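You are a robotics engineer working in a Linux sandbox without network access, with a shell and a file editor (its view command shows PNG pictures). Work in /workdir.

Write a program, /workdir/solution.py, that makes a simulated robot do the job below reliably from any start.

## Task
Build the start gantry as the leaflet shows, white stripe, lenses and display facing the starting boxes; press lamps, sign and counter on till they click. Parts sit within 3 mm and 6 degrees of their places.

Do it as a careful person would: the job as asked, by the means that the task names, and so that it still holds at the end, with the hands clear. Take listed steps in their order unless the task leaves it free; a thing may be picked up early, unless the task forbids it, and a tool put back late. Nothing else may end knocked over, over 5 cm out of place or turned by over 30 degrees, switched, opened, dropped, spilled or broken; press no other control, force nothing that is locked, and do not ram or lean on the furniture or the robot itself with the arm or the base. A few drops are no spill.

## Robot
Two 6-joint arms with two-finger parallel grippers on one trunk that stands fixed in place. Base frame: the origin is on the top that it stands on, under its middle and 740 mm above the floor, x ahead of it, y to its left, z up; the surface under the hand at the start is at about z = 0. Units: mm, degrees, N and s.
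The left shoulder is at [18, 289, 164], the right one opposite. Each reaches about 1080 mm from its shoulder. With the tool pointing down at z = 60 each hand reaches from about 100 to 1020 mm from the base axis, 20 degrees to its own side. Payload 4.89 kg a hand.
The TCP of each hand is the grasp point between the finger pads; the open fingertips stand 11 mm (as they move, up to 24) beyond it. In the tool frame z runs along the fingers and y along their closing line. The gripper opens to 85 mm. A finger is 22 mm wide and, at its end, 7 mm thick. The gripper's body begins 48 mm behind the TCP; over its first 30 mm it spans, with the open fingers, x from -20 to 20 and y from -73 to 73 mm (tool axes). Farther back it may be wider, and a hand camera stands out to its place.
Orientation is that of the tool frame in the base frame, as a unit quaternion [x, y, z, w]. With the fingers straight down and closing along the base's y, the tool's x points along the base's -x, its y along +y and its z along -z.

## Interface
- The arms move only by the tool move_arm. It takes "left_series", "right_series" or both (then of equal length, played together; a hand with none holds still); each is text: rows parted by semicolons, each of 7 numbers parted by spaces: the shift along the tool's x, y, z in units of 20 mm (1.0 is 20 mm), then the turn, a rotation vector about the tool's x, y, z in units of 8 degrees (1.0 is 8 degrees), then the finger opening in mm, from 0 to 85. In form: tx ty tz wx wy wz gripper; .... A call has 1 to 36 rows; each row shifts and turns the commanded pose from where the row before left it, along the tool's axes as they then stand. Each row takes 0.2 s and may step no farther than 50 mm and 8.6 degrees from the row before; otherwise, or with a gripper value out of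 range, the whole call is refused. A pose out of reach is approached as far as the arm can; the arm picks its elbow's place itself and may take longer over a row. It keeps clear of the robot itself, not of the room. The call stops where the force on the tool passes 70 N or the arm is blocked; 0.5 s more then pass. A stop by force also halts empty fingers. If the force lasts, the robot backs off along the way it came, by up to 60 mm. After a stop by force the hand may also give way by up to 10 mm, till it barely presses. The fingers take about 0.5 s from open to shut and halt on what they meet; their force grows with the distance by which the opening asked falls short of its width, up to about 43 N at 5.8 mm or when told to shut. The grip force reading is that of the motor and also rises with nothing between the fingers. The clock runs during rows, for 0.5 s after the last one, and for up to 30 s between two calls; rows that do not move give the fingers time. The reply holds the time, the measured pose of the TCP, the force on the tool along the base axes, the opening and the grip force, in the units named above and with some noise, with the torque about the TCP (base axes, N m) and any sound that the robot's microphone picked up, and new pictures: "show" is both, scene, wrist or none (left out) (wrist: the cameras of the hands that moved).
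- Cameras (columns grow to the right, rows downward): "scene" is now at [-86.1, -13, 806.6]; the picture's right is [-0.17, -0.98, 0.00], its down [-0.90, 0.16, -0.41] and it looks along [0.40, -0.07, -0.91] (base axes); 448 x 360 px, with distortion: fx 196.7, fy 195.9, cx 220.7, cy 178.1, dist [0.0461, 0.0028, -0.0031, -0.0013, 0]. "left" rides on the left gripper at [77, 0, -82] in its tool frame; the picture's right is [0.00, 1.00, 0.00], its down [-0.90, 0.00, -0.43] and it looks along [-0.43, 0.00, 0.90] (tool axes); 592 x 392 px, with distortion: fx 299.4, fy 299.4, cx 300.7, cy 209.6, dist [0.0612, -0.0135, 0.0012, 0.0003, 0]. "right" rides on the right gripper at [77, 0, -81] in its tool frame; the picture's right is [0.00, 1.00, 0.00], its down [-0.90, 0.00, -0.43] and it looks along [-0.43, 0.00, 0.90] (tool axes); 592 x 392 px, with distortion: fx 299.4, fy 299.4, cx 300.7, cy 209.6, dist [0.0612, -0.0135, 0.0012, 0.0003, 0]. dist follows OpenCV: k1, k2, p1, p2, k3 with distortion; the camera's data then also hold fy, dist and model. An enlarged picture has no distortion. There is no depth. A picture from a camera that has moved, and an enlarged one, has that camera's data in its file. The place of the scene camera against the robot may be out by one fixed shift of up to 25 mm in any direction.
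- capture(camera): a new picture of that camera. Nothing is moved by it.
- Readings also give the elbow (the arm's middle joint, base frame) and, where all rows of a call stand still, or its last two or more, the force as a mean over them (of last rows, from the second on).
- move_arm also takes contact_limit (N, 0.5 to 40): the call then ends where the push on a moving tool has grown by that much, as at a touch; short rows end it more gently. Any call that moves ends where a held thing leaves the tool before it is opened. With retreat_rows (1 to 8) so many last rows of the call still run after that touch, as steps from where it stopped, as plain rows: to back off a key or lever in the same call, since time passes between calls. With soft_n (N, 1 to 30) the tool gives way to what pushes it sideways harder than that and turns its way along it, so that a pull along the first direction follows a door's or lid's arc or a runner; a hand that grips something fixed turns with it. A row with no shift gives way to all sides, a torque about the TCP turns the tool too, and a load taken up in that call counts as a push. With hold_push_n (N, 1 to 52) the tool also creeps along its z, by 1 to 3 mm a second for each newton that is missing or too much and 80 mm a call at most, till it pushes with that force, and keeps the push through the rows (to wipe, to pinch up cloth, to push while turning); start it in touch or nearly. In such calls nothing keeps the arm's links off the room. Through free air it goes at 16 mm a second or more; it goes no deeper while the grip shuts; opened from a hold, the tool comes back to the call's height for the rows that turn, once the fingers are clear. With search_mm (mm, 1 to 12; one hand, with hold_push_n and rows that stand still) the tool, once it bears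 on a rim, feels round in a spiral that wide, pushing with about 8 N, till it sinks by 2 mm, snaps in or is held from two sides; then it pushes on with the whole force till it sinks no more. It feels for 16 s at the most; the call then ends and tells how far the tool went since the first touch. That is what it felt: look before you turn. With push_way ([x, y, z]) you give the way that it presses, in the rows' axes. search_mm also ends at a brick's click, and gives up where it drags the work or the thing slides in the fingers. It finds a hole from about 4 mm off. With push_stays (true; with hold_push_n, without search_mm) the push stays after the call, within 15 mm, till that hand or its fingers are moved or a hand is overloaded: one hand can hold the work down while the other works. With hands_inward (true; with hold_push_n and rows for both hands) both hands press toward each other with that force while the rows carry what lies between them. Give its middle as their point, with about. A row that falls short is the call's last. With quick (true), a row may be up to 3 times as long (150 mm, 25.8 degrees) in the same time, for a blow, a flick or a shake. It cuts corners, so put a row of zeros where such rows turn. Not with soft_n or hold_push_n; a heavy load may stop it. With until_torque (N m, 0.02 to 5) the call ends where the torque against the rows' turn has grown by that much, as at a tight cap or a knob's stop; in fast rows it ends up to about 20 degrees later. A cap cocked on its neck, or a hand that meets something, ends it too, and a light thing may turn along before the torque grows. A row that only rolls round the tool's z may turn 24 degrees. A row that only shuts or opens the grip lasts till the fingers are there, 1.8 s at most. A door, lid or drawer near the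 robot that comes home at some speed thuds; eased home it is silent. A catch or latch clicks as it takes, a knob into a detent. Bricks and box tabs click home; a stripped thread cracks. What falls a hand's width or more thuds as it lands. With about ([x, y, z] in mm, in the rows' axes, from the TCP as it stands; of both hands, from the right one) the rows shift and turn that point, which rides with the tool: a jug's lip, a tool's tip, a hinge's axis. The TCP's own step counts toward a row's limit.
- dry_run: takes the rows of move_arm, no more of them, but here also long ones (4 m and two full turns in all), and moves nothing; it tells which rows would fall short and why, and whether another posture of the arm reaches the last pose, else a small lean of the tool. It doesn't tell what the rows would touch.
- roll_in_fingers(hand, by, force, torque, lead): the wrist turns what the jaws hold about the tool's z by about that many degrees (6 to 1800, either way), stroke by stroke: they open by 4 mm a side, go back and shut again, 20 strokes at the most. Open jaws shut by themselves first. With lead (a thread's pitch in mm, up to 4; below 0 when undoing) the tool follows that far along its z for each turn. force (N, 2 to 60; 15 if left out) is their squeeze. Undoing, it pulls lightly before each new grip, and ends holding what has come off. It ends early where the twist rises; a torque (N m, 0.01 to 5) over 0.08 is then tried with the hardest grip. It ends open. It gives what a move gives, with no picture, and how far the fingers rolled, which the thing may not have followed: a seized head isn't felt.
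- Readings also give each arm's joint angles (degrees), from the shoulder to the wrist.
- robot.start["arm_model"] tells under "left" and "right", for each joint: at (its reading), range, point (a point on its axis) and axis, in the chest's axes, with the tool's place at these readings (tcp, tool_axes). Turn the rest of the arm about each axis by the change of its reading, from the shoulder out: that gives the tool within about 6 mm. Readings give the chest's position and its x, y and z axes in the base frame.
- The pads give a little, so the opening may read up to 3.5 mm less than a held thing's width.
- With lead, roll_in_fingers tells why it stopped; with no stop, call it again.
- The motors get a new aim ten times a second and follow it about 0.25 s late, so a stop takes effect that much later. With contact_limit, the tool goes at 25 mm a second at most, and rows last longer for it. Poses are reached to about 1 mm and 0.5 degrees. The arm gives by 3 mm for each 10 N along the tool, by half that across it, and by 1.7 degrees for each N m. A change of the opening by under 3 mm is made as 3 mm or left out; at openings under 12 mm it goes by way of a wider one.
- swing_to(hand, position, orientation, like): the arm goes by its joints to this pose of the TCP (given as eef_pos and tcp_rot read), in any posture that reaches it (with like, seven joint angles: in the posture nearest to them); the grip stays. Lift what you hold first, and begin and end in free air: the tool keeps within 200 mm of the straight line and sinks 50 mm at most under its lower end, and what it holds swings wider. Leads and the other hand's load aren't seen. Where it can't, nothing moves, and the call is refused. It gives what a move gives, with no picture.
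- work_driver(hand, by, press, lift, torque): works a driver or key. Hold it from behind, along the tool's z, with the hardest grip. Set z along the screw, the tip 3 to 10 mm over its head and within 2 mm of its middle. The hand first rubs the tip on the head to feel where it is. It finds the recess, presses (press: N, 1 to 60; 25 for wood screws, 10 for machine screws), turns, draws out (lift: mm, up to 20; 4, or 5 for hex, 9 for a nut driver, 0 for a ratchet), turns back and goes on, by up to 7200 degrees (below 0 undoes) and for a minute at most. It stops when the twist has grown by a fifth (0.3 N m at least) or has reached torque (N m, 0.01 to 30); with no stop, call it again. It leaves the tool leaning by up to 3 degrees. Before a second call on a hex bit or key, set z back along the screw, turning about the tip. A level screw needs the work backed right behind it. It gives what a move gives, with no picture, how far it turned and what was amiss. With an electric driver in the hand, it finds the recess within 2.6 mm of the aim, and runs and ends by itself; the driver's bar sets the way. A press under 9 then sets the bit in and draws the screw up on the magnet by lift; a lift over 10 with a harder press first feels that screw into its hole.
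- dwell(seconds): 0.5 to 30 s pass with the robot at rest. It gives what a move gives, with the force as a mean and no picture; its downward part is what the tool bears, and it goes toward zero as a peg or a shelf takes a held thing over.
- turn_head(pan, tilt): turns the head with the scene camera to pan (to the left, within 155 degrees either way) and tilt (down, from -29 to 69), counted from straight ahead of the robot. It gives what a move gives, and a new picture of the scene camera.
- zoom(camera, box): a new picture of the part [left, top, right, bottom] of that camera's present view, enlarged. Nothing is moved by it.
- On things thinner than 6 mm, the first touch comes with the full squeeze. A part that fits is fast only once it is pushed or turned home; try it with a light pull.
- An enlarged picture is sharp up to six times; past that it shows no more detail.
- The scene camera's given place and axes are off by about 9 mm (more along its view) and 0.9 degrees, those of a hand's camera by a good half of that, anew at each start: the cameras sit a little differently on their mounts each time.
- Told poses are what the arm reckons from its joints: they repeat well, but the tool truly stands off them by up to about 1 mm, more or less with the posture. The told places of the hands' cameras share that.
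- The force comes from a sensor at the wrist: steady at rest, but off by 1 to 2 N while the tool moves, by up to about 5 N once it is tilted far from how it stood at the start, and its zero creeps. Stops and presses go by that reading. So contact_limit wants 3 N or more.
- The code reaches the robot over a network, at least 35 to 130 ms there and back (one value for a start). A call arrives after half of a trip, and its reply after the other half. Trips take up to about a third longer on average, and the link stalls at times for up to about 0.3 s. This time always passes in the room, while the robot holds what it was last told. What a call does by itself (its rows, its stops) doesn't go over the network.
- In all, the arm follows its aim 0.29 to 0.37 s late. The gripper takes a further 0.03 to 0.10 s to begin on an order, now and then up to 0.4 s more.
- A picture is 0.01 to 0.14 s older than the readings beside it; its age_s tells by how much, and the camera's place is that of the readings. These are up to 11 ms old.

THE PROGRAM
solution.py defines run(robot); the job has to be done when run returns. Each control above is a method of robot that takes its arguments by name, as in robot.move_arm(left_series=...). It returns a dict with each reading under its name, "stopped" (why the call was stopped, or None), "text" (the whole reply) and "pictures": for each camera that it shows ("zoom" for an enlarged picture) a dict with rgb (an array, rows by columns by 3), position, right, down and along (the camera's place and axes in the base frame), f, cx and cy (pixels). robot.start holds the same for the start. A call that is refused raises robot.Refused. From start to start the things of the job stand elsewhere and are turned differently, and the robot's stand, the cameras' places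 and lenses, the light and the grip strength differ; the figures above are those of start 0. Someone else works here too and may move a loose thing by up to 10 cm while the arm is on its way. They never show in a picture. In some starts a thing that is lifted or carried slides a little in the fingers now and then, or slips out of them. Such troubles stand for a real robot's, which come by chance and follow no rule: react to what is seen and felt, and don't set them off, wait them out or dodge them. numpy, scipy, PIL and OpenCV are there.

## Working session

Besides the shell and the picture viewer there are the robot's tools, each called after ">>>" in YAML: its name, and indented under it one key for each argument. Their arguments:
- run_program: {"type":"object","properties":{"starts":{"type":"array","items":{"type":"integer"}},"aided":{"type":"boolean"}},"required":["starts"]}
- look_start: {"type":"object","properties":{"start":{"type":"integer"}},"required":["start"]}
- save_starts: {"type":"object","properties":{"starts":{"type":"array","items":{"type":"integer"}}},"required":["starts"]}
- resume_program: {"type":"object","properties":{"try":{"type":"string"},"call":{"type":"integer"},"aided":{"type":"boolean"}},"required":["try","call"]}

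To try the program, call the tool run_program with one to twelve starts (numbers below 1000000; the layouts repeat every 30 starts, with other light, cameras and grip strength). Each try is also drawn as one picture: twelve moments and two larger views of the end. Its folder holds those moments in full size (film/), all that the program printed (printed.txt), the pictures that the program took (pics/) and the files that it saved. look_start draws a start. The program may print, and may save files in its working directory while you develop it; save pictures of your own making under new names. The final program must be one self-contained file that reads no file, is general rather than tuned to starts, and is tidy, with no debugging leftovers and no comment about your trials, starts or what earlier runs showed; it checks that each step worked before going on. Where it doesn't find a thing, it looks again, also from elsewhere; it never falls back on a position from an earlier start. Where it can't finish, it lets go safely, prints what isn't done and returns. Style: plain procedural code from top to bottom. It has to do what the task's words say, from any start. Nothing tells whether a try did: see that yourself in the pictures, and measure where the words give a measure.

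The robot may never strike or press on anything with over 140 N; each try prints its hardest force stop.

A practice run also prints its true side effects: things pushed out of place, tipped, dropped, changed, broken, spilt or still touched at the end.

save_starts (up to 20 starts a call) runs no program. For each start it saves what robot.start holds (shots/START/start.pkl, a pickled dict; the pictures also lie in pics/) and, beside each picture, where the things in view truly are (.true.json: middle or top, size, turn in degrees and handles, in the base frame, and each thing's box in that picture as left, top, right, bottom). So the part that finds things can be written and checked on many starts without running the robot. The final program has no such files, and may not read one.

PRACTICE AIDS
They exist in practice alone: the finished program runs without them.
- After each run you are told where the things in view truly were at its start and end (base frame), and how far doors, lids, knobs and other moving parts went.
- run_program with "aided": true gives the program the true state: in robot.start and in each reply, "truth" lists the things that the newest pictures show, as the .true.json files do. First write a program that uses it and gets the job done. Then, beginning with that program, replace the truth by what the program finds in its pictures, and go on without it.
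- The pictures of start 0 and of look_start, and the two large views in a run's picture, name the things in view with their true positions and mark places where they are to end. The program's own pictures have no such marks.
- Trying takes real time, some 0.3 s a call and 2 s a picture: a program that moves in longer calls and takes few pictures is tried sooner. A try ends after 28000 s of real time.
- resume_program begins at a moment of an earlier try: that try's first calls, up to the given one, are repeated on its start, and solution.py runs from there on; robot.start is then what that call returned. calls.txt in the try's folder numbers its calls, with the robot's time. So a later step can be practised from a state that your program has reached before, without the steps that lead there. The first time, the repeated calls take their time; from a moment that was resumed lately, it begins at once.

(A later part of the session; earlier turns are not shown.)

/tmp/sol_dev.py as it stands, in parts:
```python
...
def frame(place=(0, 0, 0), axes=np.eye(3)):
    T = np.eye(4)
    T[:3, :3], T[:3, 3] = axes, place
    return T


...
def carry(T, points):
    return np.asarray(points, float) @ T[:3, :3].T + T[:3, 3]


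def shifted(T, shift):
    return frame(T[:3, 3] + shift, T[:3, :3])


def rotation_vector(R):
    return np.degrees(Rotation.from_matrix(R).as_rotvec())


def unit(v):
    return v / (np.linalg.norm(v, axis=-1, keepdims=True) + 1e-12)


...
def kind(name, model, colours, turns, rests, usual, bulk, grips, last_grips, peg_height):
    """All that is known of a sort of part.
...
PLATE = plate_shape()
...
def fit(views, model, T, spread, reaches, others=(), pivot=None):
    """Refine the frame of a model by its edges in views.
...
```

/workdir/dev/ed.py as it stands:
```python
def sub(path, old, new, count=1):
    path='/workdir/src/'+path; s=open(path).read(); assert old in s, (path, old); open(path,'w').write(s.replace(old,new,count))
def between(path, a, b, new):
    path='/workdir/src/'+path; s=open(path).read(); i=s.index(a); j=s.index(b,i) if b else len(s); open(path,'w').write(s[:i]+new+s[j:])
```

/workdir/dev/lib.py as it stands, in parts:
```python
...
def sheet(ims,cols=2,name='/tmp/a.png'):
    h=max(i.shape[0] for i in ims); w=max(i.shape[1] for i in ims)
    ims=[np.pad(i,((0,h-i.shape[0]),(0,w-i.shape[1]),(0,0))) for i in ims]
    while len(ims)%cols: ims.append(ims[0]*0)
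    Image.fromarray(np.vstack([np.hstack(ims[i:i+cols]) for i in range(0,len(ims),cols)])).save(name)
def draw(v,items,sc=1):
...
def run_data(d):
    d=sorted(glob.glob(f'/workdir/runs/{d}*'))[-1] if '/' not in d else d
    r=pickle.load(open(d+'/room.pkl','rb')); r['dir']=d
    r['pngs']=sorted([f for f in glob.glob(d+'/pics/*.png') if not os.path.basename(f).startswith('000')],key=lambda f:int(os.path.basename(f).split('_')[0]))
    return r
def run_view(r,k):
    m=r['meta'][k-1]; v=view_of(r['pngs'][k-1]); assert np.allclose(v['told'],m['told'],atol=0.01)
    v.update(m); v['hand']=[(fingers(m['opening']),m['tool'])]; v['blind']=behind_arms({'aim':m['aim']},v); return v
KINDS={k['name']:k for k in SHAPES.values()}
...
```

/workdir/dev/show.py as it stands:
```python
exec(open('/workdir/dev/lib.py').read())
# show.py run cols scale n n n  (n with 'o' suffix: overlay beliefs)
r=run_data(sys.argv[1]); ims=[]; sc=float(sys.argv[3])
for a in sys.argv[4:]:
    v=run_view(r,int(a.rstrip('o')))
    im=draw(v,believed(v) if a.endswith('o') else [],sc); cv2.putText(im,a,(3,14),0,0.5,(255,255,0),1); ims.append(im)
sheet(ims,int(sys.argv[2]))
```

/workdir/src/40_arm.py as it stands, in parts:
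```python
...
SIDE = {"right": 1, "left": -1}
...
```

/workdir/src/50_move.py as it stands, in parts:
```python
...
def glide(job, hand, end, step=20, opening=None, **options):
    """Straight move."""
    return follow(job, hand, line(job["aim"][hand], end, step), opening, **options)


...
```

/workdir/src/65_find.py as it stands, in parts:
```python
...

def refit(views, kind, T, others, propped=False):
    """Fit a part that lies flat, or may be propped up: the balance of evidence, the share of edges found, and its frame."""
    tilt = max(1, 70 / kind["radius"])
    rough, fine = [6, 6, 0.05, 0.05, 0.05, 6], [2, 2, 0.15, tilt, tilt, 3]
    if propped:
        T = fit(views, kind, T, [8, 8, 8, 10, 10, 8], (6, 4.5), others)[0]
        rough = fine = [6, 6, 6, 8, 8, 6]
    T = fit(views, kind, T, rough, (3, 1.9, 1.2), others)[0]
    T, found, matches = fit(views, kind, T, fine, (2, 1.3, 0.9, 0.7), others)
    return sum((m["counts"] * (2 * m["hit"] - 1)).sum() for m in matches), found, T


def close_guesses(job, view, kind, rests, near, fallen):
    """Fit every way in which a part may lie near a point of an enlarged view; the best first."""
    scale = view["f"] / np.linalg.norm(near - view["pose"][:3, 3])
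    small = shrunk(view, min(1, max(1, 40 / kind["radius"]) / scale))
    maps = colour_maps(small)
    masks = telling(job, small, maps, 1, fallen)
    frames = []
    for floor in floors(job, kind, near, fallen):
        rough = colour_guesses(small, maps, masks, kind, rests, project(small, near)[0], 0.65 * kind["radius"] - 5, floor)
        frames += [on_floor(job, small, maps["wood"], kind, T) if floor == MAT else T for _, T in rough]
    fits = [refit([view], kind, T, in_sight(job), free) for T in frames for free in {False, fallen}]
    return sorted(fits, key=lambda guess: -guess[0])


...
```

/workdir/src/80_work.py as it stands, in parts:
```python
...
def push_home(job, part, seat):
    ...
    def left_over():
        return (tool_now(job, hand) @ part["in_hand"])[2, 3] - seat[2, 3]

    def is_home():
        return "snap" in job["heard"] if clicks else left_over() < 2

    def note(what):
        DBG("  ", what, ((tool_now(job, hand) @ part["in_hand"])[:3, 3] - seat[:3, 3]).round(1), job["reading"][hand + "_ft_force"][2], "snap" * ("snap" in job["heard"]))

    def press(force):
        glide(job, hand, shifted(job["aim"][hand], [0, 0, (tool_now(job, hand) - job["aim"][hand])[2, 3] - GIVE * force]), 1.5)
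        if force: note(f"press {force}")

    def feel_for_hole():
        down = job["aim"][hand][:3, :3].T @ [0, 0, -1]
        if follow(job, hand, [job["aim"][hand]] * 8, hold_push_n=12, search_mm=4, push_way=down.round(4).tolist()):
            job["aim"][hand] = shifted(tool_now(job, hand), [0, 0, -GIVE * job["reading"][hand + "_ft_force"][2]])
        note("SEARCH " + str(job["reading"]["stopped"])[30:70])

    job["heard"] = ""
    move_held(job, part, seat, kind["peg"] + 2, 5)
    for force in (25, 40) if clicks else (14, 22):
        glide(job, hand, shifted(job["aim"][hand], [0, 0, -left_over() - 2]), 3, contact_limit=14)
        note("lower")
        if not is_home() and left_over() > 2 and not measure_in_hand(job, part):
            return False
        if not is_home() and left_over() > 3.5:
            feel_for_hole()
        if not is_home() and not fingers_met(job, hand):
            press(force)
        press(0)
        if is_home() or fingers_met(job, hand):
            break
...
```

```bash
cd /workdir && python3 - <<'E'
exec(open('dev/ed.py').read())
between('65_find.py','def refit(','def close_guesses','''def refit(views, kind, T, others, propped=False):
    """Fit a part that lies flat, or may be propped up: the balance of evidence, the share of edges found, and its frame.

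    Seen from the side, a part's height above the floor would tell its distance badly, so it is not relied on.
    """
    tilt, middle = max(1, 70 / kind["radius"]), carry(T, kind["middle"])
    rough, fine = [6, 6, 0.05, 0.05, 0.05, 6], [2, 2, 0.15, tilt, tilt, 3]
    from_side = not propped and unit(middle - views[0]["pose"][:3, 3])[2] > -0.65
    if from_side:
        rough[2] = fine[2] = 1.5
    if propped:
        T = fit(views, kind, T, [8, 8, 8, 10, 10, 8], (6, 4.5), others)[0]
        rough = fine = [6, 6, 6, 8, 8, 6]
    T = fit(views, kind, T, rough, (3, 1.9, 1.2), others)[0]
    T, found, matches = fit(views, kind, T, fine, (2, 1.3, 0.9, 0.7), others)
    if from_side:
        T = shifted(T, (middle - carry(T, kind["middle"])) * [0, 0, 1])
    return sum((m["counts"] * (2 * m["hit"] - 1)).sum() for m in matches), found, T


''')
sub('80_work.py','''        glide(job, hand, shifted(job["aim"][hand], [0, 0, -left_over() - 2]), 3, contact_limit=14)
        note("lower")
        if not is_home()''','''        lower(3)
        if not is_home() and left_over() > 3.5:
            lower(1)
        if not is_home()''')
sub('80_work.py','''    def press(force):''','''    def lower(step):
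        glide(job, hand, shifted(job["aim"][hand], [0, 0, -left_over() - 2]), step, contact_limit=14)
        note("lower" if step > 1 else "AGAIN")

    def press(force):''')
sub('80_work.py','search_mm=4','search_mm=3')
E
sh dev/build.sh dev/t_all.py; grep -B3 -A6 "NO ROOM" runs/035_start76/log.txt | cut -c1-260
```

```text
  set down [-0.4  0.6  0.3] [ 490. -412.    2.] tilt 58
STOP right 33.8 [ 221. -446.  103.] None ["right hand out of reach, approached as far as the arm can: row 26 (row 26: the arm would meet the robot's body; short by 4.0 mm and 6.0 degrees)"]
take yellow lamp r #83 [ 189. -430.   12.] 0.94 1.4 6.4 tilt 28 
NO ROOM
take yellow lamp r #86 [ 189. -430.   12.] 0.94 0.6 2.3 tilt 34 
  in hand yellow lamp #87 0.96 [2.2 1.5] 23.9
  set down [ 0.5  0.4 -0.2] [ 460. -576.   15.] tilt 44
take yellow lamp r #93 [ 461. -590.   13.] 0.98 0.3 0.1 tilt 45 
  set down [ 0.6  0.2 -0.7] [ 461. -588.    2.] tilt 47
take green lamp r #100 [ 199. -141.   12.] 0.98 0.3 2.0 tilt 2 
```

>>> run_program:
  starts: [65,72,75,79,90,91,93,94]
  aided: true

```text
start 65: the program ran to its end; ended at 1166 s after 656 calls; force stops 0; side effects: none; picture: runs/036_start65/film.png
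truly, at the start (base frame, mm): striped barrier middle [380.0, 39.0, 17.0], turned 180.0 degrees; tyre stack middle [198.0, 90.0, 17.0], turned -38.0 degrees; lattice tower middle [430.0, 53.0, 70.0], turned -74.0 degrees; striped barrier middle [435.0, -361.0, 17.0], turned -141.0 degrees; tyre stack middle [543.0, -487.0, 15.0], turned 59.0 degrees; lattice tower middle [438.0, -505.0, 70.0], turned -81.0 degrees; blue gantry beam middle [205.0, -201.0, 16.0], turned -83.0 degrees; red start lamp middle [68.0, -172.0, 11.0], turned 165.0 degrees; yellow start lamp middle [136.0, -286.0, 13.0], turned -106.0 degrees; green start lamp middle [63.0, -96.0, 11.0], turned -83.0 degrees; purple lap counter middle [422.0, -187.0, 11.0], turned -101.0 degrees; gantry leaflet middle [606.0, -198.0, 133.0], turned -91.0 degrees; start plate middle [315.0, -225.0, 19.0], turned -90.0 degrees
truly, at the end (base frame, mm): striped barrier middle [303.0, -127.0, 29.0], turned 93.0 degrees; tyre stack middle [266.0, -99.0, 29.0], turned -66.0 degrees; lattice tower middle [330.0, -95.0, 82.0], turned -87.0 degrees; striped barrier middle [313.0, -323.0, 29.0], turned -87.0 degrees; lattice tower middle [343.0, -351.0, 82.0], turned -87.0 degrees; blue gantry beam middle [337.0, -224.0, 148.0], turned -87.0 degrees; red start lamp middle [333.0, -190.0, 168.0], turned -87.0 degrees; yellow start lamp middle [335.0, -224.0, 168.0], turned -87.0 degrees; green start lamp middle [337.0, -258.0, 168.0], turned -87.0 degrees; chequered sign middle [332.0, -139.0, 177.0], turned 93.0 degrees; purple lap counter middle [341.0, -308.0, 170.0], turned -87.0 degrees
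The tyre stack is not where it was seen.
The tyre stack slipped out of the fingers.
The tyre stack slipped out of the fingers.
The start gantry is built.

start 72: the program ran to its end; ended at 797 s after 508 calls; force stops 0; side effects: none; picture: runs/036_start72/film.png
truly, at the start (base frame, mm): striped barrier middle [162.0, -143.0, 16.0], turned 47.0 degrees; tyre stack middle [43.0, -93.0, 15.0], turned 32.0 degrees; lattice tower middle [358.0, 28.0, 70.0], turned -84.0 degrees; striped barrier middle [485.0, -319.0, 17.0], turned 159.0 degrees; tyre stack middle [490.0, -441.0, 17.0], turned 128.0 degrees; lattice tower middle [372.0, -468.0, 70.0], turned -81.0 degrees; blue gantry beam middle [245.0, -270.0, 16.0], turned -91.0 degrees; red start lamp middle [111.0, -32.0, 11.0], turned -31.0 degrees; yellow start lamp middle [306.0, 100.0, 13.0], turned -87.0 degrees; green start lamp middle [414.0, 36.0, 13.0], turned -115.0 degrees; chequered sign middle [398.0, -391.0, 8.0], turned -172.0 degrees; purple lap counter middle [97.0, -232.0, 9.0], turned -4.0 degrees; gantry leaflet middle [656.0, -150.0, 133.0], turned -91.0 degrees; start plate middle [365.0, -175.0, 19.0], turned -90.0 degrees; teal body shell middle [359.0, 290.0, 24.0], turned -93.0 degrees
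truly, at the end (base frame, mm): striped barrier middle [365.0, -77.0, 29.0], turned 90.0 degrees; tyre stack middle [329.0, -47.0, 29.0], turned 62.0 degrees; lattice tower middle [393.0, -47.0, 82.0], turned -90.0 degrees; striped barrier middle [365.0, -273.0, 29.0], turned 90.0 degrees; tyre stack middle [329.0, -303.0, 29.0], turned 60.0 degrees; lattice tower middle [393.0, -303.0, 82.0], turned -90.0 degrees; blue gantry beam middle [393.0, -174.0, 148.0], turned -90.0 degrees; red start lamp middle [391.0, -140.0, 168.0], turned -90.0 degrees; yellow start lamp middle [391.0, -174.0, 168.0], turned -90.0 degrees; green start lamp middle [391.0, -208.0, 168.0], turned -90.0 degrees; chequered sign middle [393.0, -89.0, 177.0], turned 90.0 degrees; purple lap counter middle [393.0, -259.0, 170.0], turned -90.0 degrees
The start gantry is built.

start 75: the program ran to its end; ended at 717 s after 480 calls; force stops 0; side effects: none; picture: runs/036_start75/film.png
truly, at the start (base frame, mm): striped barrier middle [332.0, 105.0, 17.0], turned 36.0 degrees; tyre stack middle [518.0, 194.0, 15.0], turned -120.0 degrees; lattice tower middle [409.0, 122.0, 70.0], turned -110.0 degrees; striped barrier middle [293.0, -417.0, 17.0], turned 72.0 degrees; tyre stack middle [552.0, -416.0, 15.0], turned -50.0 degrees; lattice tower middle [338.0, -357.0, 70.0], turned -87.0 degrees; blue gantry beam middle [410.0, -58.0, 16.0], turned -89.0 degrees; red start lamp middle [142.0, -9.0, 13.0], turned -167.0 degrees; yellow start lamp middle [229.0, 80.0, 13.0], turned -6.0 degrees; green start lamp middle [472.0, 128.0, 13.0], turned 76.0 degrees; chequered sign middle [468.0, -308.0, 8.0], turned -28.0 degrees; purple lap counter middle [250.0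, -352.0, 11.0], turned 22.0 degrees; gantry leaflet middle [614.0, -125.0, 133.0], turned -90.0 degrees; teal body shell middle [309.0, 340.0, 24.0], turned -93.0 degrees; start plate middle [315.0, -125.0, 19.0], turned -90.0 degrees
truly, at the end (base frame, mm): striped barrier middle [315.0, -27.0, 29.0], turned 90.0 degrees; tyre stack middle [279.0, 3.0, 29.0], turned -66.0 degrees; lattice tower middle [343.0, 3.0, 82.0], turned -90.0 degrees; striped barrier middle [315.0, -223.0, 29.0], turned 90.0 degrees; tyre stack middle [279.0, -253.0, 29.0], turned 40.0 degrees; lattice tower middle [343.0, -253.0, 82.0], turned -90.0 degrees; blue gantry beam middle [343.0, -124.0, 148.0], turned -90.0 degrees; red start lamp middle [341.0, -90.0, 168.0], turned -89.0 degrees; yellow start lamp middle [341.0, -124.0, 168.0], turned -90.0 degrees; green start lamp middle [341.0, -158.0, 168.0], turned -90.0 degrees; chequered sign middle [343.0, -39.0, 177.0], turned -90.0 degrees; purple lap counter middle [343.0, -209.0, 170.0], turned -90.0 degrees
The start gantry is built.

start 79: the program ran to its end; ended at 788 s after 500 calls; force stops 0; side effects: none; picture: runs/036_start79/film.png
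truly, at the start (base frame, mm): striped barrier middle [413.0, 79.0, 17.0], turned -149.0 degrees; tyre stack middle [491.0, -54.0, 17.0], turned 134.0 degrees; lattice tower middle [498.0, 59.0, 70.0], turned -83.0 degrees; striped barrier middle [553.0, -469.0, 17.0], turned -128.0 degrees; tyre stack middle [365.0, -371.0, 17.0], turned 150.0 degrees; lattice tower middle [426.0, -443.0, 70.0], turned -63.0 degrees; blue gantry beam middle [266.0, -72.0, 16.0], turned -89.0 degrees; red start lamp middle [502.0, 11.0, 13.0], turned 137.0 degrees; green start lamp middle [490.0, -142.0, 13.0], turned 99.0 degrees; chequered sign middle [455.0, -330.0, 8.0], turned -100.0 degrees; gantry leaflet middle [664.0, -191.0, 133.0], turned -90.0 degrees; start plate middle [365.0, -175.0, 19.0], turned -90.0 degrees; teal body shell middle [359.0, 290.0, 24.0], turned -93.0 degrees
truly, at the end (base frame, mm): striped barrier middle [365.0, -77.0, 29.0], turned 90.0 degrees; tyre stack middle [329.0, -47.0, 29.0], turned -150.0 degrees; lattice tower middle [393.0, -47.0, 82.0], turned -90.0 degrees; striped barrier middle [365.0, -273.0, 29.0], turned -90.0 degrees; tyre stack middle [329.0, -303.0, 29.0], turned 91.0 degrees; lattice tower middle [393.0, -303.0, 82.0], turned 0.0 degrees; blue gantry beam middle [394.0, -175.0, 148.0], turned -90.0 degrees; red start lamp middle [392.0, -141.0, 168.0], turned -90.0 degrees; yellow start lamp middle [392.0, -175.0, 168.0], turned -90.0 degrees; green start lamp middle [392.0, -209.0, 168.0], turned -90.0 degrees; chequered sign middle [393.0, -90.0, 177.0], turned -90.0 degrees; purple lap counter middle [394.0, -260.0, 170.0], turned -90.0 degrees
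The start gantry is built.

start 90: the program ran to its end; ended at 873 s after 518 calls; force stops 0; side effects: none; picture: runs/036_start90/film.png
truly, at the start (base frame, mm): striped barrier middle [587.0, 95.0, 15.0], turned -141.0 degrees; tyre stack middle [435.0, 18.0, 17.0], turned -164.0 degrees; lattice tower middle [392.0, 99.0, 70.0], turned -69.0 degrees; striped barrier middle [470.0, -168.0, 17.0], turned 19.0 degrees; tyre stack middle [457.0, -297.0, 17.0], turned 177.0 degrees; lattice tower middle [482.0, -373.0, 70.0], turned -118.0 degrees; blue gantry beam middle [156.0, -200.0, 15.0], turned -37.0 degrees; red start lamp middle [233.0, 66.0, 13.0], turned -54.0 degrees; yellow start lamp middle [239.0, -32.0, 13.0], turned -4.0 degrees; green start lamp middle [474.0, -84.0, 13.0], turned -170.0 degrees; chequered sign middle [402.0, -395.0, 8.0], turned -96.0 degrees; purple lap counter middle [475.0, -440.0, 11.0], turned -170.0 degrees; gantry leaflet middle [664.0, -183.0, 133.0], turned -91.0 degrees; teal body shell middle [359.0, 290.0, 24.0], turned -93.0 degrees; red top deck middle [445.0, 400.0, 14.0], turned -90.0 degrees; deck rest middle [445.0, 400.0, 8.0], turned -90.0 degrees
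truly, at the end (base frame, mm): striped barrier middle [365.0, -273.0, 29.0], turned -90.0 degrees; tyre stack middle [329.0, -47.0, 29.0], turned -97.0 degrees; lattice tower middle [393.0, -47.0, 82.0], turned -90.0 degrees; striped barrier middle [365.0, -77.0, 29.0], turned 90.0 degrees; tyre stack middle [329.0, -303.0, 29.0], turned 96.0 degrees; lattice tower middle [393.0, -303.0, 82.0], turned -90.0 degrees; blue gantry beam middle [394.0, -175.0, 148.0], turned -90.0 degrees; red start lamp middle [392.0, -141.0, 168.0], turned -90.0 degrees; yellow start lamp middle [392.0, -175.0, 168.0], turned -90.0 degrees; green start lamp middle [392.0, -209.0, 168.0], turned -89.0 degrees; chequered sign middle [393.0, -90.0, 177.0], turned 90.0 degrees; purple lap counter middle [394.0, -260.0, 170.0], turned -90.0 degrees
The red lamp is not where it was seen.
The sign slipped out of the fingers.
The sign slipped out of the fingers.
The start gantry is built.

start 91: the program ran to its end; ended at 777 s after 491 calls; force stops 0; side effects: none; picture: runs/036_start91/film.png
truly, at the start (base frame, mm): striped barrier middle [398.0, 191.0, 17.0], turned -30.0 degrees; tyre stack middle [473.0, -128.0, 17.0], turned -2.0 degrees; lattice tower middle [455.0, 100.0, 70.0], turned -55.0 degrees; striped barrier middle [559.0, -460.0, 16.0], turned -149.0 degrees; tyre stack middle [312.0, -404.0, 17.0], turned 67.0 degrees; lattice tower middle [449.0, -450.0, 70.0], turned -102.0 degrees; blue gantry beam middle [153.0, -221.0, 15.0], turned -61.0 degrees; red start lamp middle [481.0, -30.0, 13.0], turned -160.0 degrees; yellow start lamp middle [315.0, 121.0, 13.0], turned -63.0 degrees; green start lamp middle [349.0, 37.0, 13.0],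 turned 90.0 degrees; purple lap counter middle [479.0, -312.0, 11.0], turned -100.0 degrees; gantry leaflet middle [664.0, -175.0, 133.0], turned -90.0 degrees; start plate middle [365.0, -175.0, 19.0], turned -90.0 degrees
truly, at the end (base frame, mm): striped barrier middle [365.0, -77.0, 29.0], turned -90.0 degrees; tyre stack middle [329.0, -47.0, 29.0], turned 65.0 degrees; lattice tower middle [393.0, -47.0, 82.0], turned -90.0 degrees; striped barrier middle [365.0, -273.0, 29.0], turned -90.0 degrees; tyre stack middle [329.0, -303.0, 29.0], turned -159.0 degrees; lattice tower middle [393.0, -303.0, 82.0], turned -90.0 degrees; blue gantry beam middle [393.0, -175.0, 148.0], turned -90.0 degrees; red start lamp middle [391.0, -141.0, 168.0], turned -90.0 degrees; yellow start lamp middle [391.0, -175.0, 168.0], turned -90.0 degrees; green start lamp middle [391.0, -209.0, 168.0], turned -90.0 degrees; chequered sign middle [393.0, -90.0, 177.0], turned -90.0 degrees; purple lap counter middle [393.0, -260.0, 170.0], turned -90.0 degrees
The yellow lamp is not where it was seen.
The start gantry is built.

start 93: the program ran to its end; ended at 958 s after 531 calls; force stops 0; side effects: none; picture: runs/036_start93/film.png
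truly, at the start (base frame, mm): striped barrier middle [582.0, 93.0, 16.0], turned -43.0 degrees; tyre stack middle [363.0, 18.0, 17.0], turned -163.0 degrees; lattice tower middle [457.0, 75.0, 70.0], turned -122.0 degrees; lattice tower middle [477.0, -412.0, 70.0], turned -108.0 degrees; blue gantry beam middle [124.0, -186.0, 15.0], turned 148.0 degrees; red start lamp middle [259.0, -45.0, 13.0], turned 50.0 degrees; yellow start lamp middle [485.0, -42.0, 13.0], turned -42.0 degrees; green start lamp middle [284.0, 37.0, 13.0], turned -99.0 degrees; chequered sign middle [373.0, -416.0, 8.0], turned -62.0 degrees; purple lap counter middle [470.0, -173.0, 11.0], turned -75.0 degrees; gantry leaflet middle [664.0, -175.0, 133.0], turned -90.0 degrees; start plate middle [365.0, -175.0, 19.0], turned -90.0 degrees; teal body shell middle [359.0, 290.0, 24.0], turned -93.0 degrees
truly, at the end (base frame, mm): striped barrier middle [365.0, -77.0, 29.0], turned 90.0 degrees; tyre stack middle [329.0, -47.0, 29.0], turned -118.0 degrees; lattice tower middle [393.0, -47.0, 82.0], turned -90.0 degrees; striped barrier middle [365.0, -273.0, 29.0], turned -90.0 degrees; tyre stack middle [329.0, -303.0, 29.0], turned -10.0 degrees; lattice tower middle [393.0, -303.0, 82.0], turned -90.0 degrees; blue gantry beam middle [393.0, -175.0, 148.0], turned -90.0 degrees; red start lamp middle [391.0, -141.0, 168.0], turned -90.0 degrees; yellow start lamp middle [391.0, -175.0, 168.0], turned -90.0 degrees; green start lamp middle [391.0, -209.0, 168.0], turned -90.0 degrees; chequered sign middle [393.0, -90.0, 177.0], turned -90.0 degrees; purple lap counter middle [393.0, -260.0, 170.0], turned -90.0 degrees
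The barrier is not where it was seen.
The barrier slipped out of the fingers.
The barrier is not where it was seen.
The start gantry is built.

start 94: the program ran to its end; ended at 862 s after 517 calls; force stops 0; side effects: none; picture: runs/036_start94/film.png
truly, at the start (base frame, mm): striped barrier middle [100.0, -211.0, 15.0], turned -123.0 degrees; tyre stack middle [460.0, -213.0, 17.0], turned 167.0 degrees; lattice tower middle [442.0, 10.0, 70.0], turned -99.0 degrees; striped barrier middle [414.0, -511.0, 17.0], turned -178.0 degrees; tyre stack middle [497.0, -367.0, 17.0], turned 77.0 degrees; lattice tower middle [479.0, -573.0, 70.0], turned -68.0 degrees; blue gantry beam middle [272.0, -326.0, 16.0], turned -90.0 degrees; red start lamp middle [433.0, 107.0, 13.0], turned 46.0 degrees; yellow start lamp middle [230.0, -94.0, 13.0], turned -160.0 degrees; green start lamp middle [374.0, -21.0, 13.0], turned -4.0 degrees; purple lap counter middle [509.0, -276.0, 11.0], turned 130.0 degrees; gantry leaflet middle [665.0, -288.0, 133.0], turned -90.0 degrees; start plate middle [365.0, -275.0, 19.0], turned -90.0 degrees; teal body shell middle [359.0, 190.0, 24.0], turned -93.0 degrees
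truly, at the end (base frame, mm): striped barrier middle [365.0, -177.0, 29.0], turned -90.0 degrees; tyre stack middle [329.0, -147.0, 29.0], turned -112.0 degrees; lattice tower middle [393.0, -147.0, 82.0], turned -90.0 degrees; striped barrier middle [366.0, -373.0, 29.0], turned -90.0 degrees; tyre stack middle [329.0, -402.0, 29.0], turned 7.0 degrees; lattice tower middle [393.0, -403.0, 82.0], turned 0.0 degrees; blue gantry beam middle [394.0, -275.0, 148.0], turned -90.0 degrees; red start lamp middle [392.0, -241.0, 168.0], turned -90.0 degrees; yellow start lamp middle [392.0, -275.0, 168.0], turned -90.0 degrees; green start lamp middle [392.0, -309.0, 168.0], turned -90.0 degrees; chequered sign middle [394.0, -190.0, 177.0], turned -90.0 degrees; purple lap counter middle [394.0, -360.0, 170.0], turned -90.0 degrees; kit chassis middle [355.0, 425.0, 70.0], turned -90.0 degrees
The start gantry is built.
```

```bash
cd /workdir && grep -E "AGAIN|SEARCH" runs/036*/log.txt | cut -c10-120;  grep -n -A42 -m1 "GONE tyre" runs/036_start65/log.txt | grep -v "try #" | cut -c1-150; python3 - <<'E'
__name__='x'; exec(open('/workdir/dev/lib.py').read())
r=run_data('036_start65'); last=None
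for k,m in enumerate(r['meta'],1):
    for t in m['truth']:
        if t['name']=='start plate' and (t['centre'],t['yaw'])!=last:
            last=(t['centre'],t['yaw']); print(k,m['t'],last)
E
```

```text
start72/log.txt:   AGAIN [ 1.1 -0.3  3.8] 1.9 
start72/log.txt:   SEARCH  [ 1.7 -0.7  0.6] 8.6 
start72/log.txt:   AGAIN [-0.  -0.2  1. ] 8.0 
start75/log.txt:   AGAIN [1.1 0.3 4.5] 1.5 
start75/log.txt:   SEARCH  [0.5 2.2 1.4] 10.7 
start75/log.txt:   AGAIN [-0.3  0.   4.6] 1.9 
start75/log.txt:   SEARCH  it sank and bears again, or is held fro [ 0.7 -0.4 -0. ] 1.7 snap
start79/log.txt:   AGAIN [-0.6 -0.8 -0.8] 3.9 
start79/log.txt:   AGAIN [0.5 0.1 4.4] 1.2 
start79/log.txt:   SEARCH  [ 2.7 -0.4  1.2] 7.5 
start90/log.txt:   AGAIN [-0.2  0.8  0.1] 1.4 
start93/log.txt:   AGAIN [ 0.1  0.5 -0.8] 0.0 
start94/log.txt:   AGAIN [ 0.2 -0.2  4.2] 0.5 
start94/log.txt:   SEARCH  [ 1.3 -1.4  1.1] 7.2 
24:GONE tyre stack #52
25-spot tyre stack [260.  87.  15.] 0.73 [(204, 0.92), (186, 0.88)]
26-take tyre stack r #63 [258.  87.  15.] 0.88 3.1 0.6 tilt 1 
27-  set down [ 0.2 -0.1 -0.6] [385.  10.  15.] tilt 1
28-take tyre stack r #70 [368.   9.  15.] 0.71 3.0 2.3 tilt 46 
29-  set down [-0.1 -0.3  0. ] [340.  10.   2.] tilt 44
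30-take tyre stack r #77 [339.   9.  17.] 0.81 0.7 2.3 tilt 3 seat
31-  support #81 0.91 [ 0.   0.3 -0.1] 0.1
32-   lower [-0.7  0.7 -0.7] 6.3 
33-  seated #83 tyre stack 0.92 0.7 0.3
34-take tyre stack r #86 [ 544. -487.   15.] 0.86 0.1 2.0 tilt 17 seat
35-STOP right 95.2 [ 349. -365.  163.] stopped in row 19 (right hand): the held thing left the tool; the commanded pose is now the measured one []
36-LOST tyre stack [ 349. -367.  147.] stopped in row 19 (right hand): the held thing left the tool
37-  TRUTH #88 312s tyre stack [400.0, -441.0, 15.0] -163.0 90 off 364
39-spot tyre stack [ 400. -441.   15.] 0.74 [(240, 0.97), (237, 0.96), (228, 0.97)]
40-  fallen #93 3 [(480, 0.96, 1), (454, 0.92, 1)] [ 399.8 -441.2   13.7] [-1.    0.05 -0.  ]
41-take tyre stack r #99 [ 400. -441.   14.] 0.96 0.4 0.5 tilt 15 
42-STOP right 79.5 [383. -55. 101.] stopped in row 28 (right hand): the held thing left the tool; the commanded pose is now the measured one []
43-LOST tyre stack [382. -54.  83.] stopped in row 28 (right hand): the held thing left the tool
44-  TRUTH #101 403s tyre stack [390.0, -93.0, 15.0] -9.0 90 off 111
46-spot tyre stack [390. -93.  15.] 0.7 [(187, 0.93), (149, 0.84), (148, 0.85)]
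47-  fallen #106 3 [(598, 0.89, 1), (569, 0.88, 1)] [390.5 -93.2  13. ] [-0.99 -0.13 -0.01]
48-SHOVE tyre stack [-44.  90.   0.] tilt 15 [ 412. -128.   31.] [0.3, -0.4, -0.3]
49-   shoved [-44.3  89.6   0.1] [0.4, -0.4, -0.6] None
50-  TRUTH #112 494s striped barrier [303.0, -127.0, 29.0] 93.0 0 off 13
51-  TRUTH #112 494s tyre stack [266.0, -99.0, 29.0] -66.0 0 off 14
52-  TRUTH #112 494s tyre stack [341.0, -44.0, 15.0] 62.0 90 off 82
54-spot tyre stack [342. -44.  15.] 0.76 [(167, 0.89), (156, 0.88), (154, 0.86)]
55-  fallen #117 3 [(555, 0.84, 1), (484, 0.8, 1)] [342.3 -44.3  13. ] [-0.99  0.14  0.01]
56-take tyre stack r #118 [343. -45.  13.] 0.94 1.0 1.3 tilt 45 
57-  set down [-0.6 -0.1 -3.1] [340.  10.   2.] tilt 46
58-take tyre stack r #125 [339.   9.  17.] 0.84 0.4 2.6 tilt 13 seat
59-  support #129 0.31 [ 0.   0.1 -0. ] 0.0
60-PLATE [-6.9  0.5  0.4]
61-  support #134 0.97 [-0.5  0.4 -0.1] 0.1
62-   lower [ 0.1 -0.5  0.7] 5.5 
63-  seated #136 tyre stack 0.91 0.6 0.2
64-take red lamp r #139 [  69. -172.   11.] 0.97 0.4 1.4 tilt 16 
65-  set down [ 0.2 -0.5 -0.5] [183.  28.  15.] tilt 15
66-take red lamp r #146 [192.  39.  13.] 0.97 0.7 0.7 tilt 45 
1 11.3 ([315.0, -225.0, 19.0], -90.0)
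112 493.8 ([308.0, -225.0, 19.0], -87.0)
```

```bash
cd /workdir && sed -n 18,25p runs/036_start65/log.txt | cut -c1-150; grep -A14 "LOST barrier" runs/036_start93/log.txt | grep -v "try #" | cut -c1-130; grep -E "STOP ARM|NO |FAILED|BLOCKED|PINCH|UNSEATED|BACK OFF|LAY" runs/036*/log.txt | cut -c10-150; python3 dev/show.py 036_start65 3 0.6 50o 51o 52o
```

```text
  seated #40 barrier 0.87 0.9 0.1
take barrier r #43 [ 435. -360.   17.] 0.85 1.3 0.2 tilt 0 seat
  support #47 0.91 [-0.2 -0.2 -0. ] 0.0
   lower [-0.1  0.5  0.2] 1.0 
  seated #49 barrier 0.91 0.6 0.2
  TRUTH #52 144s tyre stack [259.0, 88.0, 15.0] -93.0 90 off 60
GONE tyre stack #52
spot tyre stack [260.  87.  15.] 0.73 [(204, 0.92), (186, 0.88)]
LOST barrier [557.  72.  55.] stopped in row 5 (left hand): the held thing left the tool; 
  TRUTH #46 220s striped barrier [563.0, 76.0, 16.0] -43.0 2 off 553
spot barrier [564.  76.  17.] 0.81 [(227, 0.86), (213, 0.85), (57, 0.62)]
  fallen #51 3 [(719, 0.77, 0)] [564.3  76.   14.5] [0.03 0.02 1.  ]
GONE barrier #52
spot barrier [565.  76.  17.] 0.83 [(300, 0.93), (284, 0.91), (59, 0.6)]
  fallen #58 3 [(779, 0.79, 0)] [564.2  76.2  14.7] [0.03 0.02 1.  ]
take barrier l #59 [564.  74.  15.] 0.88 1.8 0.8 tilt 16 seat
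  support #63 0.19 [0.4 0.6 0.1] 0.0
RESYNC 2.6 [0.5, 1.0, -0.5]
  TRUTH #64 363s striped barrier [401.0, 379.0, 469.0] 90.0 15 off 623
PLATE [-0.3 -0.1  0.1]
  support #68 0.29 [-1.2 -0.  -0.2] -0.1
start65/log.txt:BACK OFF right [330.  99.  51.] -2.4 [-25.   0.  25.] 6
start65/log.txt:NO PLAN sign [ 258. -432.    8.]
start91/log.txt:NO PLAN sign [ 239. -416.    8.]
start94/log.txt:NO PLAN sign [ 147. -503.    6.]
start94/log.txt:NO PLAN sign [ 147. -502.    6.]
start94/log.txt:PINCH sign 57 tilt 45 [-0.5 -0.1  0.5]
start94/log.txt:LAY DOWN sign
start94/log.txt:BLOCKED [ 0.15  3.17 12.08] stopped in row 4 (right hand): the force on the tool changed by as much as was asked; the command
```

View /tmp/a.png

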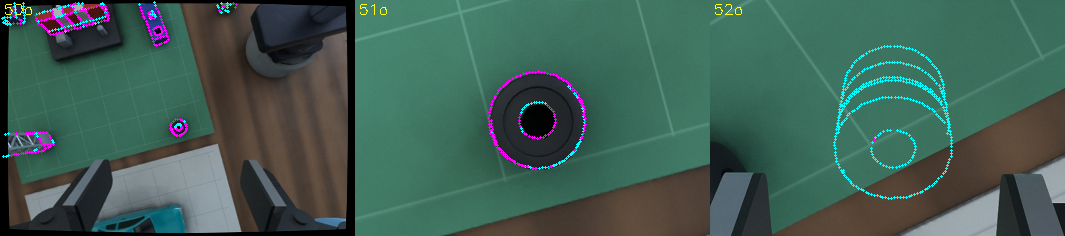

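```bash
cd /workdir && grep -A5 "support #68" runs/036_start93/log.txt | cut -c1-130; grep -B4 -A5 "BLOCKED" runs/036_start94/log.txt | cut -c1-130; python3 - <<'E'
__name__='x'; exec(open('/workdir/dev/lib.py').read())
r=run_data('036_start93'); ims=[]
print({h:(r['error'][h][:3,3],rotation_vector(r['error'][h][:3,:3])) for h in SIDE})
for k in (63,68):
    v=run_view(r,k); ims.append(draw(v,[(PLATE,v['plate'])],0.9))
sheet(ims,2)
E
```

```text
  support #68 0.29 [-1.2 -0.  -0.2] -0.1
   lower [-0.7  0.4 -1.6] 1.9 
  seated #70 barrier 0.84 2.4 0.4
take barrier r #73 [ 258. -385.   17.] 0.91 0.4 0.3 tilt 30 seat
  support #77 0.91 [-0.6 -0.5 -0.2] 0.1
   lower [-0.3  0.  -0.5] 7.6 
  set down [-0.2 -0.2 -0.7] [ 490. -358.   12.] tilt 7
take sign r #145 [ 490. -380.    8.] 0.96 0.3 0.4 tilt 56 
  set down [ 0.1 -0.8  0.3] [ 490. -470.    2.] tilt 46
take beam r #152 [ 273. -326.   16.] 0.87 0.3 0.2 tilt 15 seat
BLOCKED [ 0.15  3.17 12.08] stopped in row 4 (right hand): the force on the tool changed by as much as was asked; the commanded po
  TRUTH #153 631s blue gantry beam [260.0, -381.0, 16.0] -90.0 0 off 56
RIVAL beam #154 [(-350, 0.09), (335, 0.88), (214, 0.73)] [56.6  0.5]
take beam r #155 [ 261. -381.   16.] 0.88 0.3 0.1 tilt 30 seat
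  support #159 0.96 [0.2 0.1 0. ] 0.0
   lower [-0.1  0.5 -0.4] 7.5 
{'right': (array([-0.25,  2.61, -3.03]), array([-0.38,  0.27,  0.05])), 'left': (array([ 2.95, -6.4 , -2.67]), array([ 0.05, -0.43, -0.32]))}
```

View /tmp/a.png

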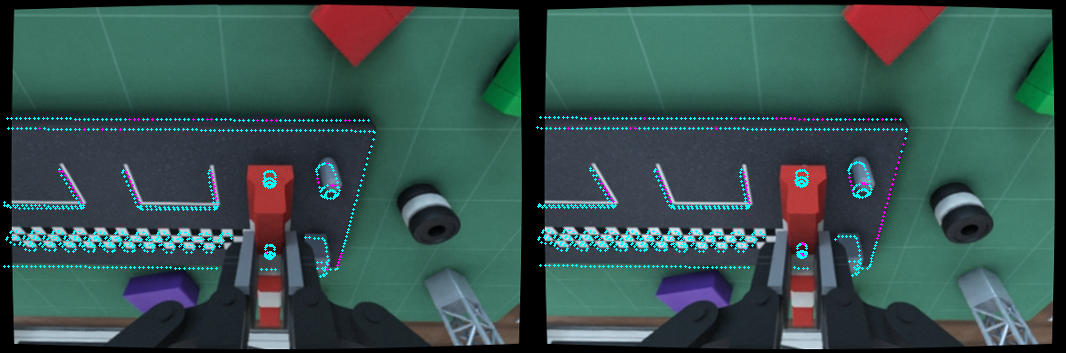

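```bash
cd /workdir && cat > /tmp/t2.py <<'E'
__name__='x'; exec(open('/workdir/dev/lib.py').read())
for run,ks in (('036_start93',(63,68)),('035_start77',(73,165,174))):
  r=run_data(run)
  for k in ks:
    v=run_view(r,k); others=[(KINDS[n],v['tool']@ih if h else U) for n,U,h,ih,s in v['parts'] if U is not None]
    seat=[U for n,U,h,ih,s in v['parts'] if h][0]
    for sp in ([1,1,.5,.1,.1,.3],[2,2,2,.3,.3,.5]):
      res=[]
      for d in ((0,0,0),(2.5,0,0),(-2.5,0,0),(0,2.5,0),(0,-2.5,0)):
        T,f,_=fit([v],PLATE,shifted(v['plate'],d),sp,(2.5,1.5,1),others,pivot=frame([*seat[:2,3],14])); res.append((round(f,2),(T-v['plate'])[:3,3].round(1).tolist()))
      print(k,res[0],max(res))
E
python3 /tmp/t2.py; cat src/30_edges.py | sed -n 1,108p
```

```text
63 (0.18, [0.5, 0.6, 0.1]) (0.53, [-3.2, 0.9, -0.3])
63 (0.36, [1.2, 1.3, -1.1]) (0.76, [-2.6, 1.3, -1.1])
68 (0.27, [-1.2, -0.0, -0.2]) (0.56, [-2.9, 1.2, -0.2])
68 (0.6, [-0.8, 0.9, -1.8]) (0.79, [-2.4, 1.6, -0.9])
73 (0.52, [-0.2, 0.2, -0.0]) (0.52, [-0.2, 2.8, -0.0])
73 (0.53, [-0.3, 0.4, -0.1]) (0.65, [-0.3, 3.1, -0.1])
165 (0.54, [-0.8, -0.0, 0.0]) (0.83, [-0.9, -2.9, 0.0])
165 (0.55, [-1.1, -0.3, 0.4]) (0.83, [-1.1, -3.0, 0.3])
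174 (0.26, [-0.6, -0.1, -0.0]) (0.74, [-0.7, -3.1, -0.1])
174 (0.44, [-0.9, -1.0, -0.3]) (0.94, [-1.2, -3.5, 0.2])


# ---------------------------------------------------------------- pictures and edge fitting

def project(view, points):
    """Pixels and depths of base-frame points."""
    q = (points - view["pose"][:3, 3]) @ view["pose"][:3, :3]
    depth = np.maximum(q[..., 2], 1e-3)
    return q[..., :2] / depth[..., None] * view["f"] + view["centre"], q[..., 2]


def sample(image, pixels, border=cv2.BORDER_REPLICATE):
    pixels = np.clip(pixels, -1e4, 1e4).astype(np.float32)
    return cv2.remap(image, pixels[..., 0], pixels[..., 1], cv2.INTER_LINEAR, borderMode=border)


def fill(image, pixels, value):
    outline = cv2.convexHull(np.round(np.clip(pixels, -9000, 9000) * 16).astype(np.int32))
    cv2.fillConvexPoly(image, outline, value, shift=4)


def inside(view, pixels, margin=0):
    rows, columns = view["rgb"].shape[:2]
    return ((pixels >= margin) & (pixels <= np.array([columns, rows]) - 1 - margin)).all(-1)


def hidden(points, eye, solids, skin):
    """Which points have one of the convex solids between them and the eye."""
    out = np.zeros(len(points), bool)
    for s in solids:
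        a = points @ s["normals"].T - s["offsets"] + skin
        b = s["normals"] @ eye - s["offsets"] + skin
        t = a / np.where(np.abs(a - b) < 1e-9, 1e-9, a - b)
        enter = np.where((a > 0) & (b <= 0), t, 0).max(1)
        leave = np.where((a <= 0) & (b > 0), t, 1).min(1)
        out |= (enter < leave) & ~((a > 0) & (b > 0)).any(1)
    return out


def edge_places(edges, share, eye):
    """Points along edges as the eye sees them, with the edges' rounding."""
    points = edges[:, 0:3] + share[:, None] * (edges[:, 3:6] - edges[:, 0:3])
    n1, n2, radius = edges[:, 6:9], edges[:, 9:12], edges[:, 12:13]
    ray = unit(eye - points)
    c1, c2 = (n1 * ray).sum(1), (n2 * ray).sum(1)
    outline = c1 * c2 < 0
    across = unit(n1 * np.abs(c2)[:, None] + n2 * np.abs(c1)[:, None])
    axis = (n1 + n2) / (1 + (n1 * n2).sum(1, keepdims=True))
    points = points + radius * (np.where(outline[:, None], across, unit(n1 + n2)) - axis)
    crease = (np.minimum(c1, c2) > np.where(edges[:, 14] > 1, 0.38, 0.12)) & (edges[:, 13] == 0)
    return points, outline | crease


def match_edges(view, model, T, reach, others=()):
    """Find the picture's edges within reach (mm) of the visible edges of a model that stands at T.

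    others lists (model, frame) of what may stand in front. Gives None where too little is in view.
    """
    eye = carry(inverse(T), view["pose"][:3, 3])
    edges = model["edges"]
    scale = view["f"] / np.linalg.norm(eye - (model["low"] + model["high"]) / 2)
    ends = project(view, carry(T, edges[:, :6].reshape(-1, 2, 3)))[0]
    count = np.clip(np.round(np.linalg.norm(ends[:, 0] - ends[:, 1], axis=1) / 5), 1, 150).astype(int)
    which = np.repeat(np.arange(len(edges)), count)
    share = (np.arange(len(which)) - np.repeat(np.cumsum(count) - count, count) + 0.5) / count[which]
    points, shown = edge_places(edges[which], share, eye)
    pixels, depth = project(view, carry(T, points))
    keep = np.flatnonzero(shown & (depth > 20) & inside(view, pixels, 4))
    keep = keep[~view["blind"][pixels[keep, 1].astype(int), pixels[keep, 0].astype(int)]]
    keep = keep[~hidden(points[keep], eye, model["solids"], 0.6)]
    for other, place in list(others) + view["hand"]:
        to_other = inverse(place) @ T
        keep = keep[~hidden(carry(to_other, points[keep]), carry(to_other, eye), other["solids"], -0.7)]
    if len(keep) < 12:
        return None
    which, points, pixels = which[keep], points[keep], pixels[keep]
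    ahead = points + 0.2 * unit(edges[which, 3:6] - edges[which, 0:3])
    along = unit(project(view, carry(T, ahead))[0] - pixels)
    normal = along[:, ::-1] * [1, -1]
    span = max(2.5, reach * scale)
    steps = np.arange(-np.ceil(span) - 1, np.ceil(span) + 1.1, 1.0)
    line = pixels[:, None] + steps[None, :, None] * normal[:, None]
    gx, gy = (sum(sample(view[name], line + aside * along[:, None]) for aside in (-2.5, 0, 2.5)) / 3 for name in ("gx", "gy"))
    cross = np.linalg.norm(gx * normal[:, None, :1] + gy * normal[:, None, 1:], axis=2)
    slant = np.linalg.norm(gx * along[:, None, :1] + gy * along[:, None, 1:], axis=2)
    middle = cross[:, 1:-1]
    peak = (middle >= cross[:, :-2]) & (middle > cross[:, 2:]) & (middle > 1.5 * slant[:, 1:-1])
    worth = peak * (middle > view["grain"]) * np.sqrt(middle) * np.exp(-(steps[1:-1] / span) ** 2)
    best = worth.argmax(1)
    rows = np.arange(len(best))
    a, b, c = cross[rows, best], cross[rows, best + 1], cross[rows, best + 2]
    offset = steps[best + 1] + np.clip(0.5 * (a - c) / np.minimum(a - 2 * b + c, -1e-6), -0.5, 0.5)
    weight = (worth[rows, best] > 0) * np.sqrt(np.clip(b / (6 * view["grain"]), 0, 1))
    return {"view": view, "points": points, "counts": edges[which, 14], "normal": normal, "weight": weight,
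            "found": pixels + offset[:, None] * normal, "scale": scale}


def edge_misses(match, T, view=None):
    """Distances (mm) of the model's edges at T from the edges that were found."""
    pixels = project(view or match["view"], carry(T, match["points"]))[0]
    return ((pixels - match["found"]) * match["normal"]).sum(1) / match["scale"]


def add_gradients(view):
    smooth = cv2.GaussianBlur(np.sqrt(view["rgb"].astype(np.float32) + 10) * 22, (0, 0), 1.0)
    view["gx"] = cv2.Sobel(smooth, cv2.CV_32F, 1, 0, scale=1 / 8)
    view["gy"] = cv2.Sobel(smooth, cv2.CV_32F, 0, 1, scale=1 / 8)
    view["grain"] = max(1.2, 3.0 * float(np.percentile(np.linalg.norm(view["gx"][::3, ::3], axis=2), 40)))
```

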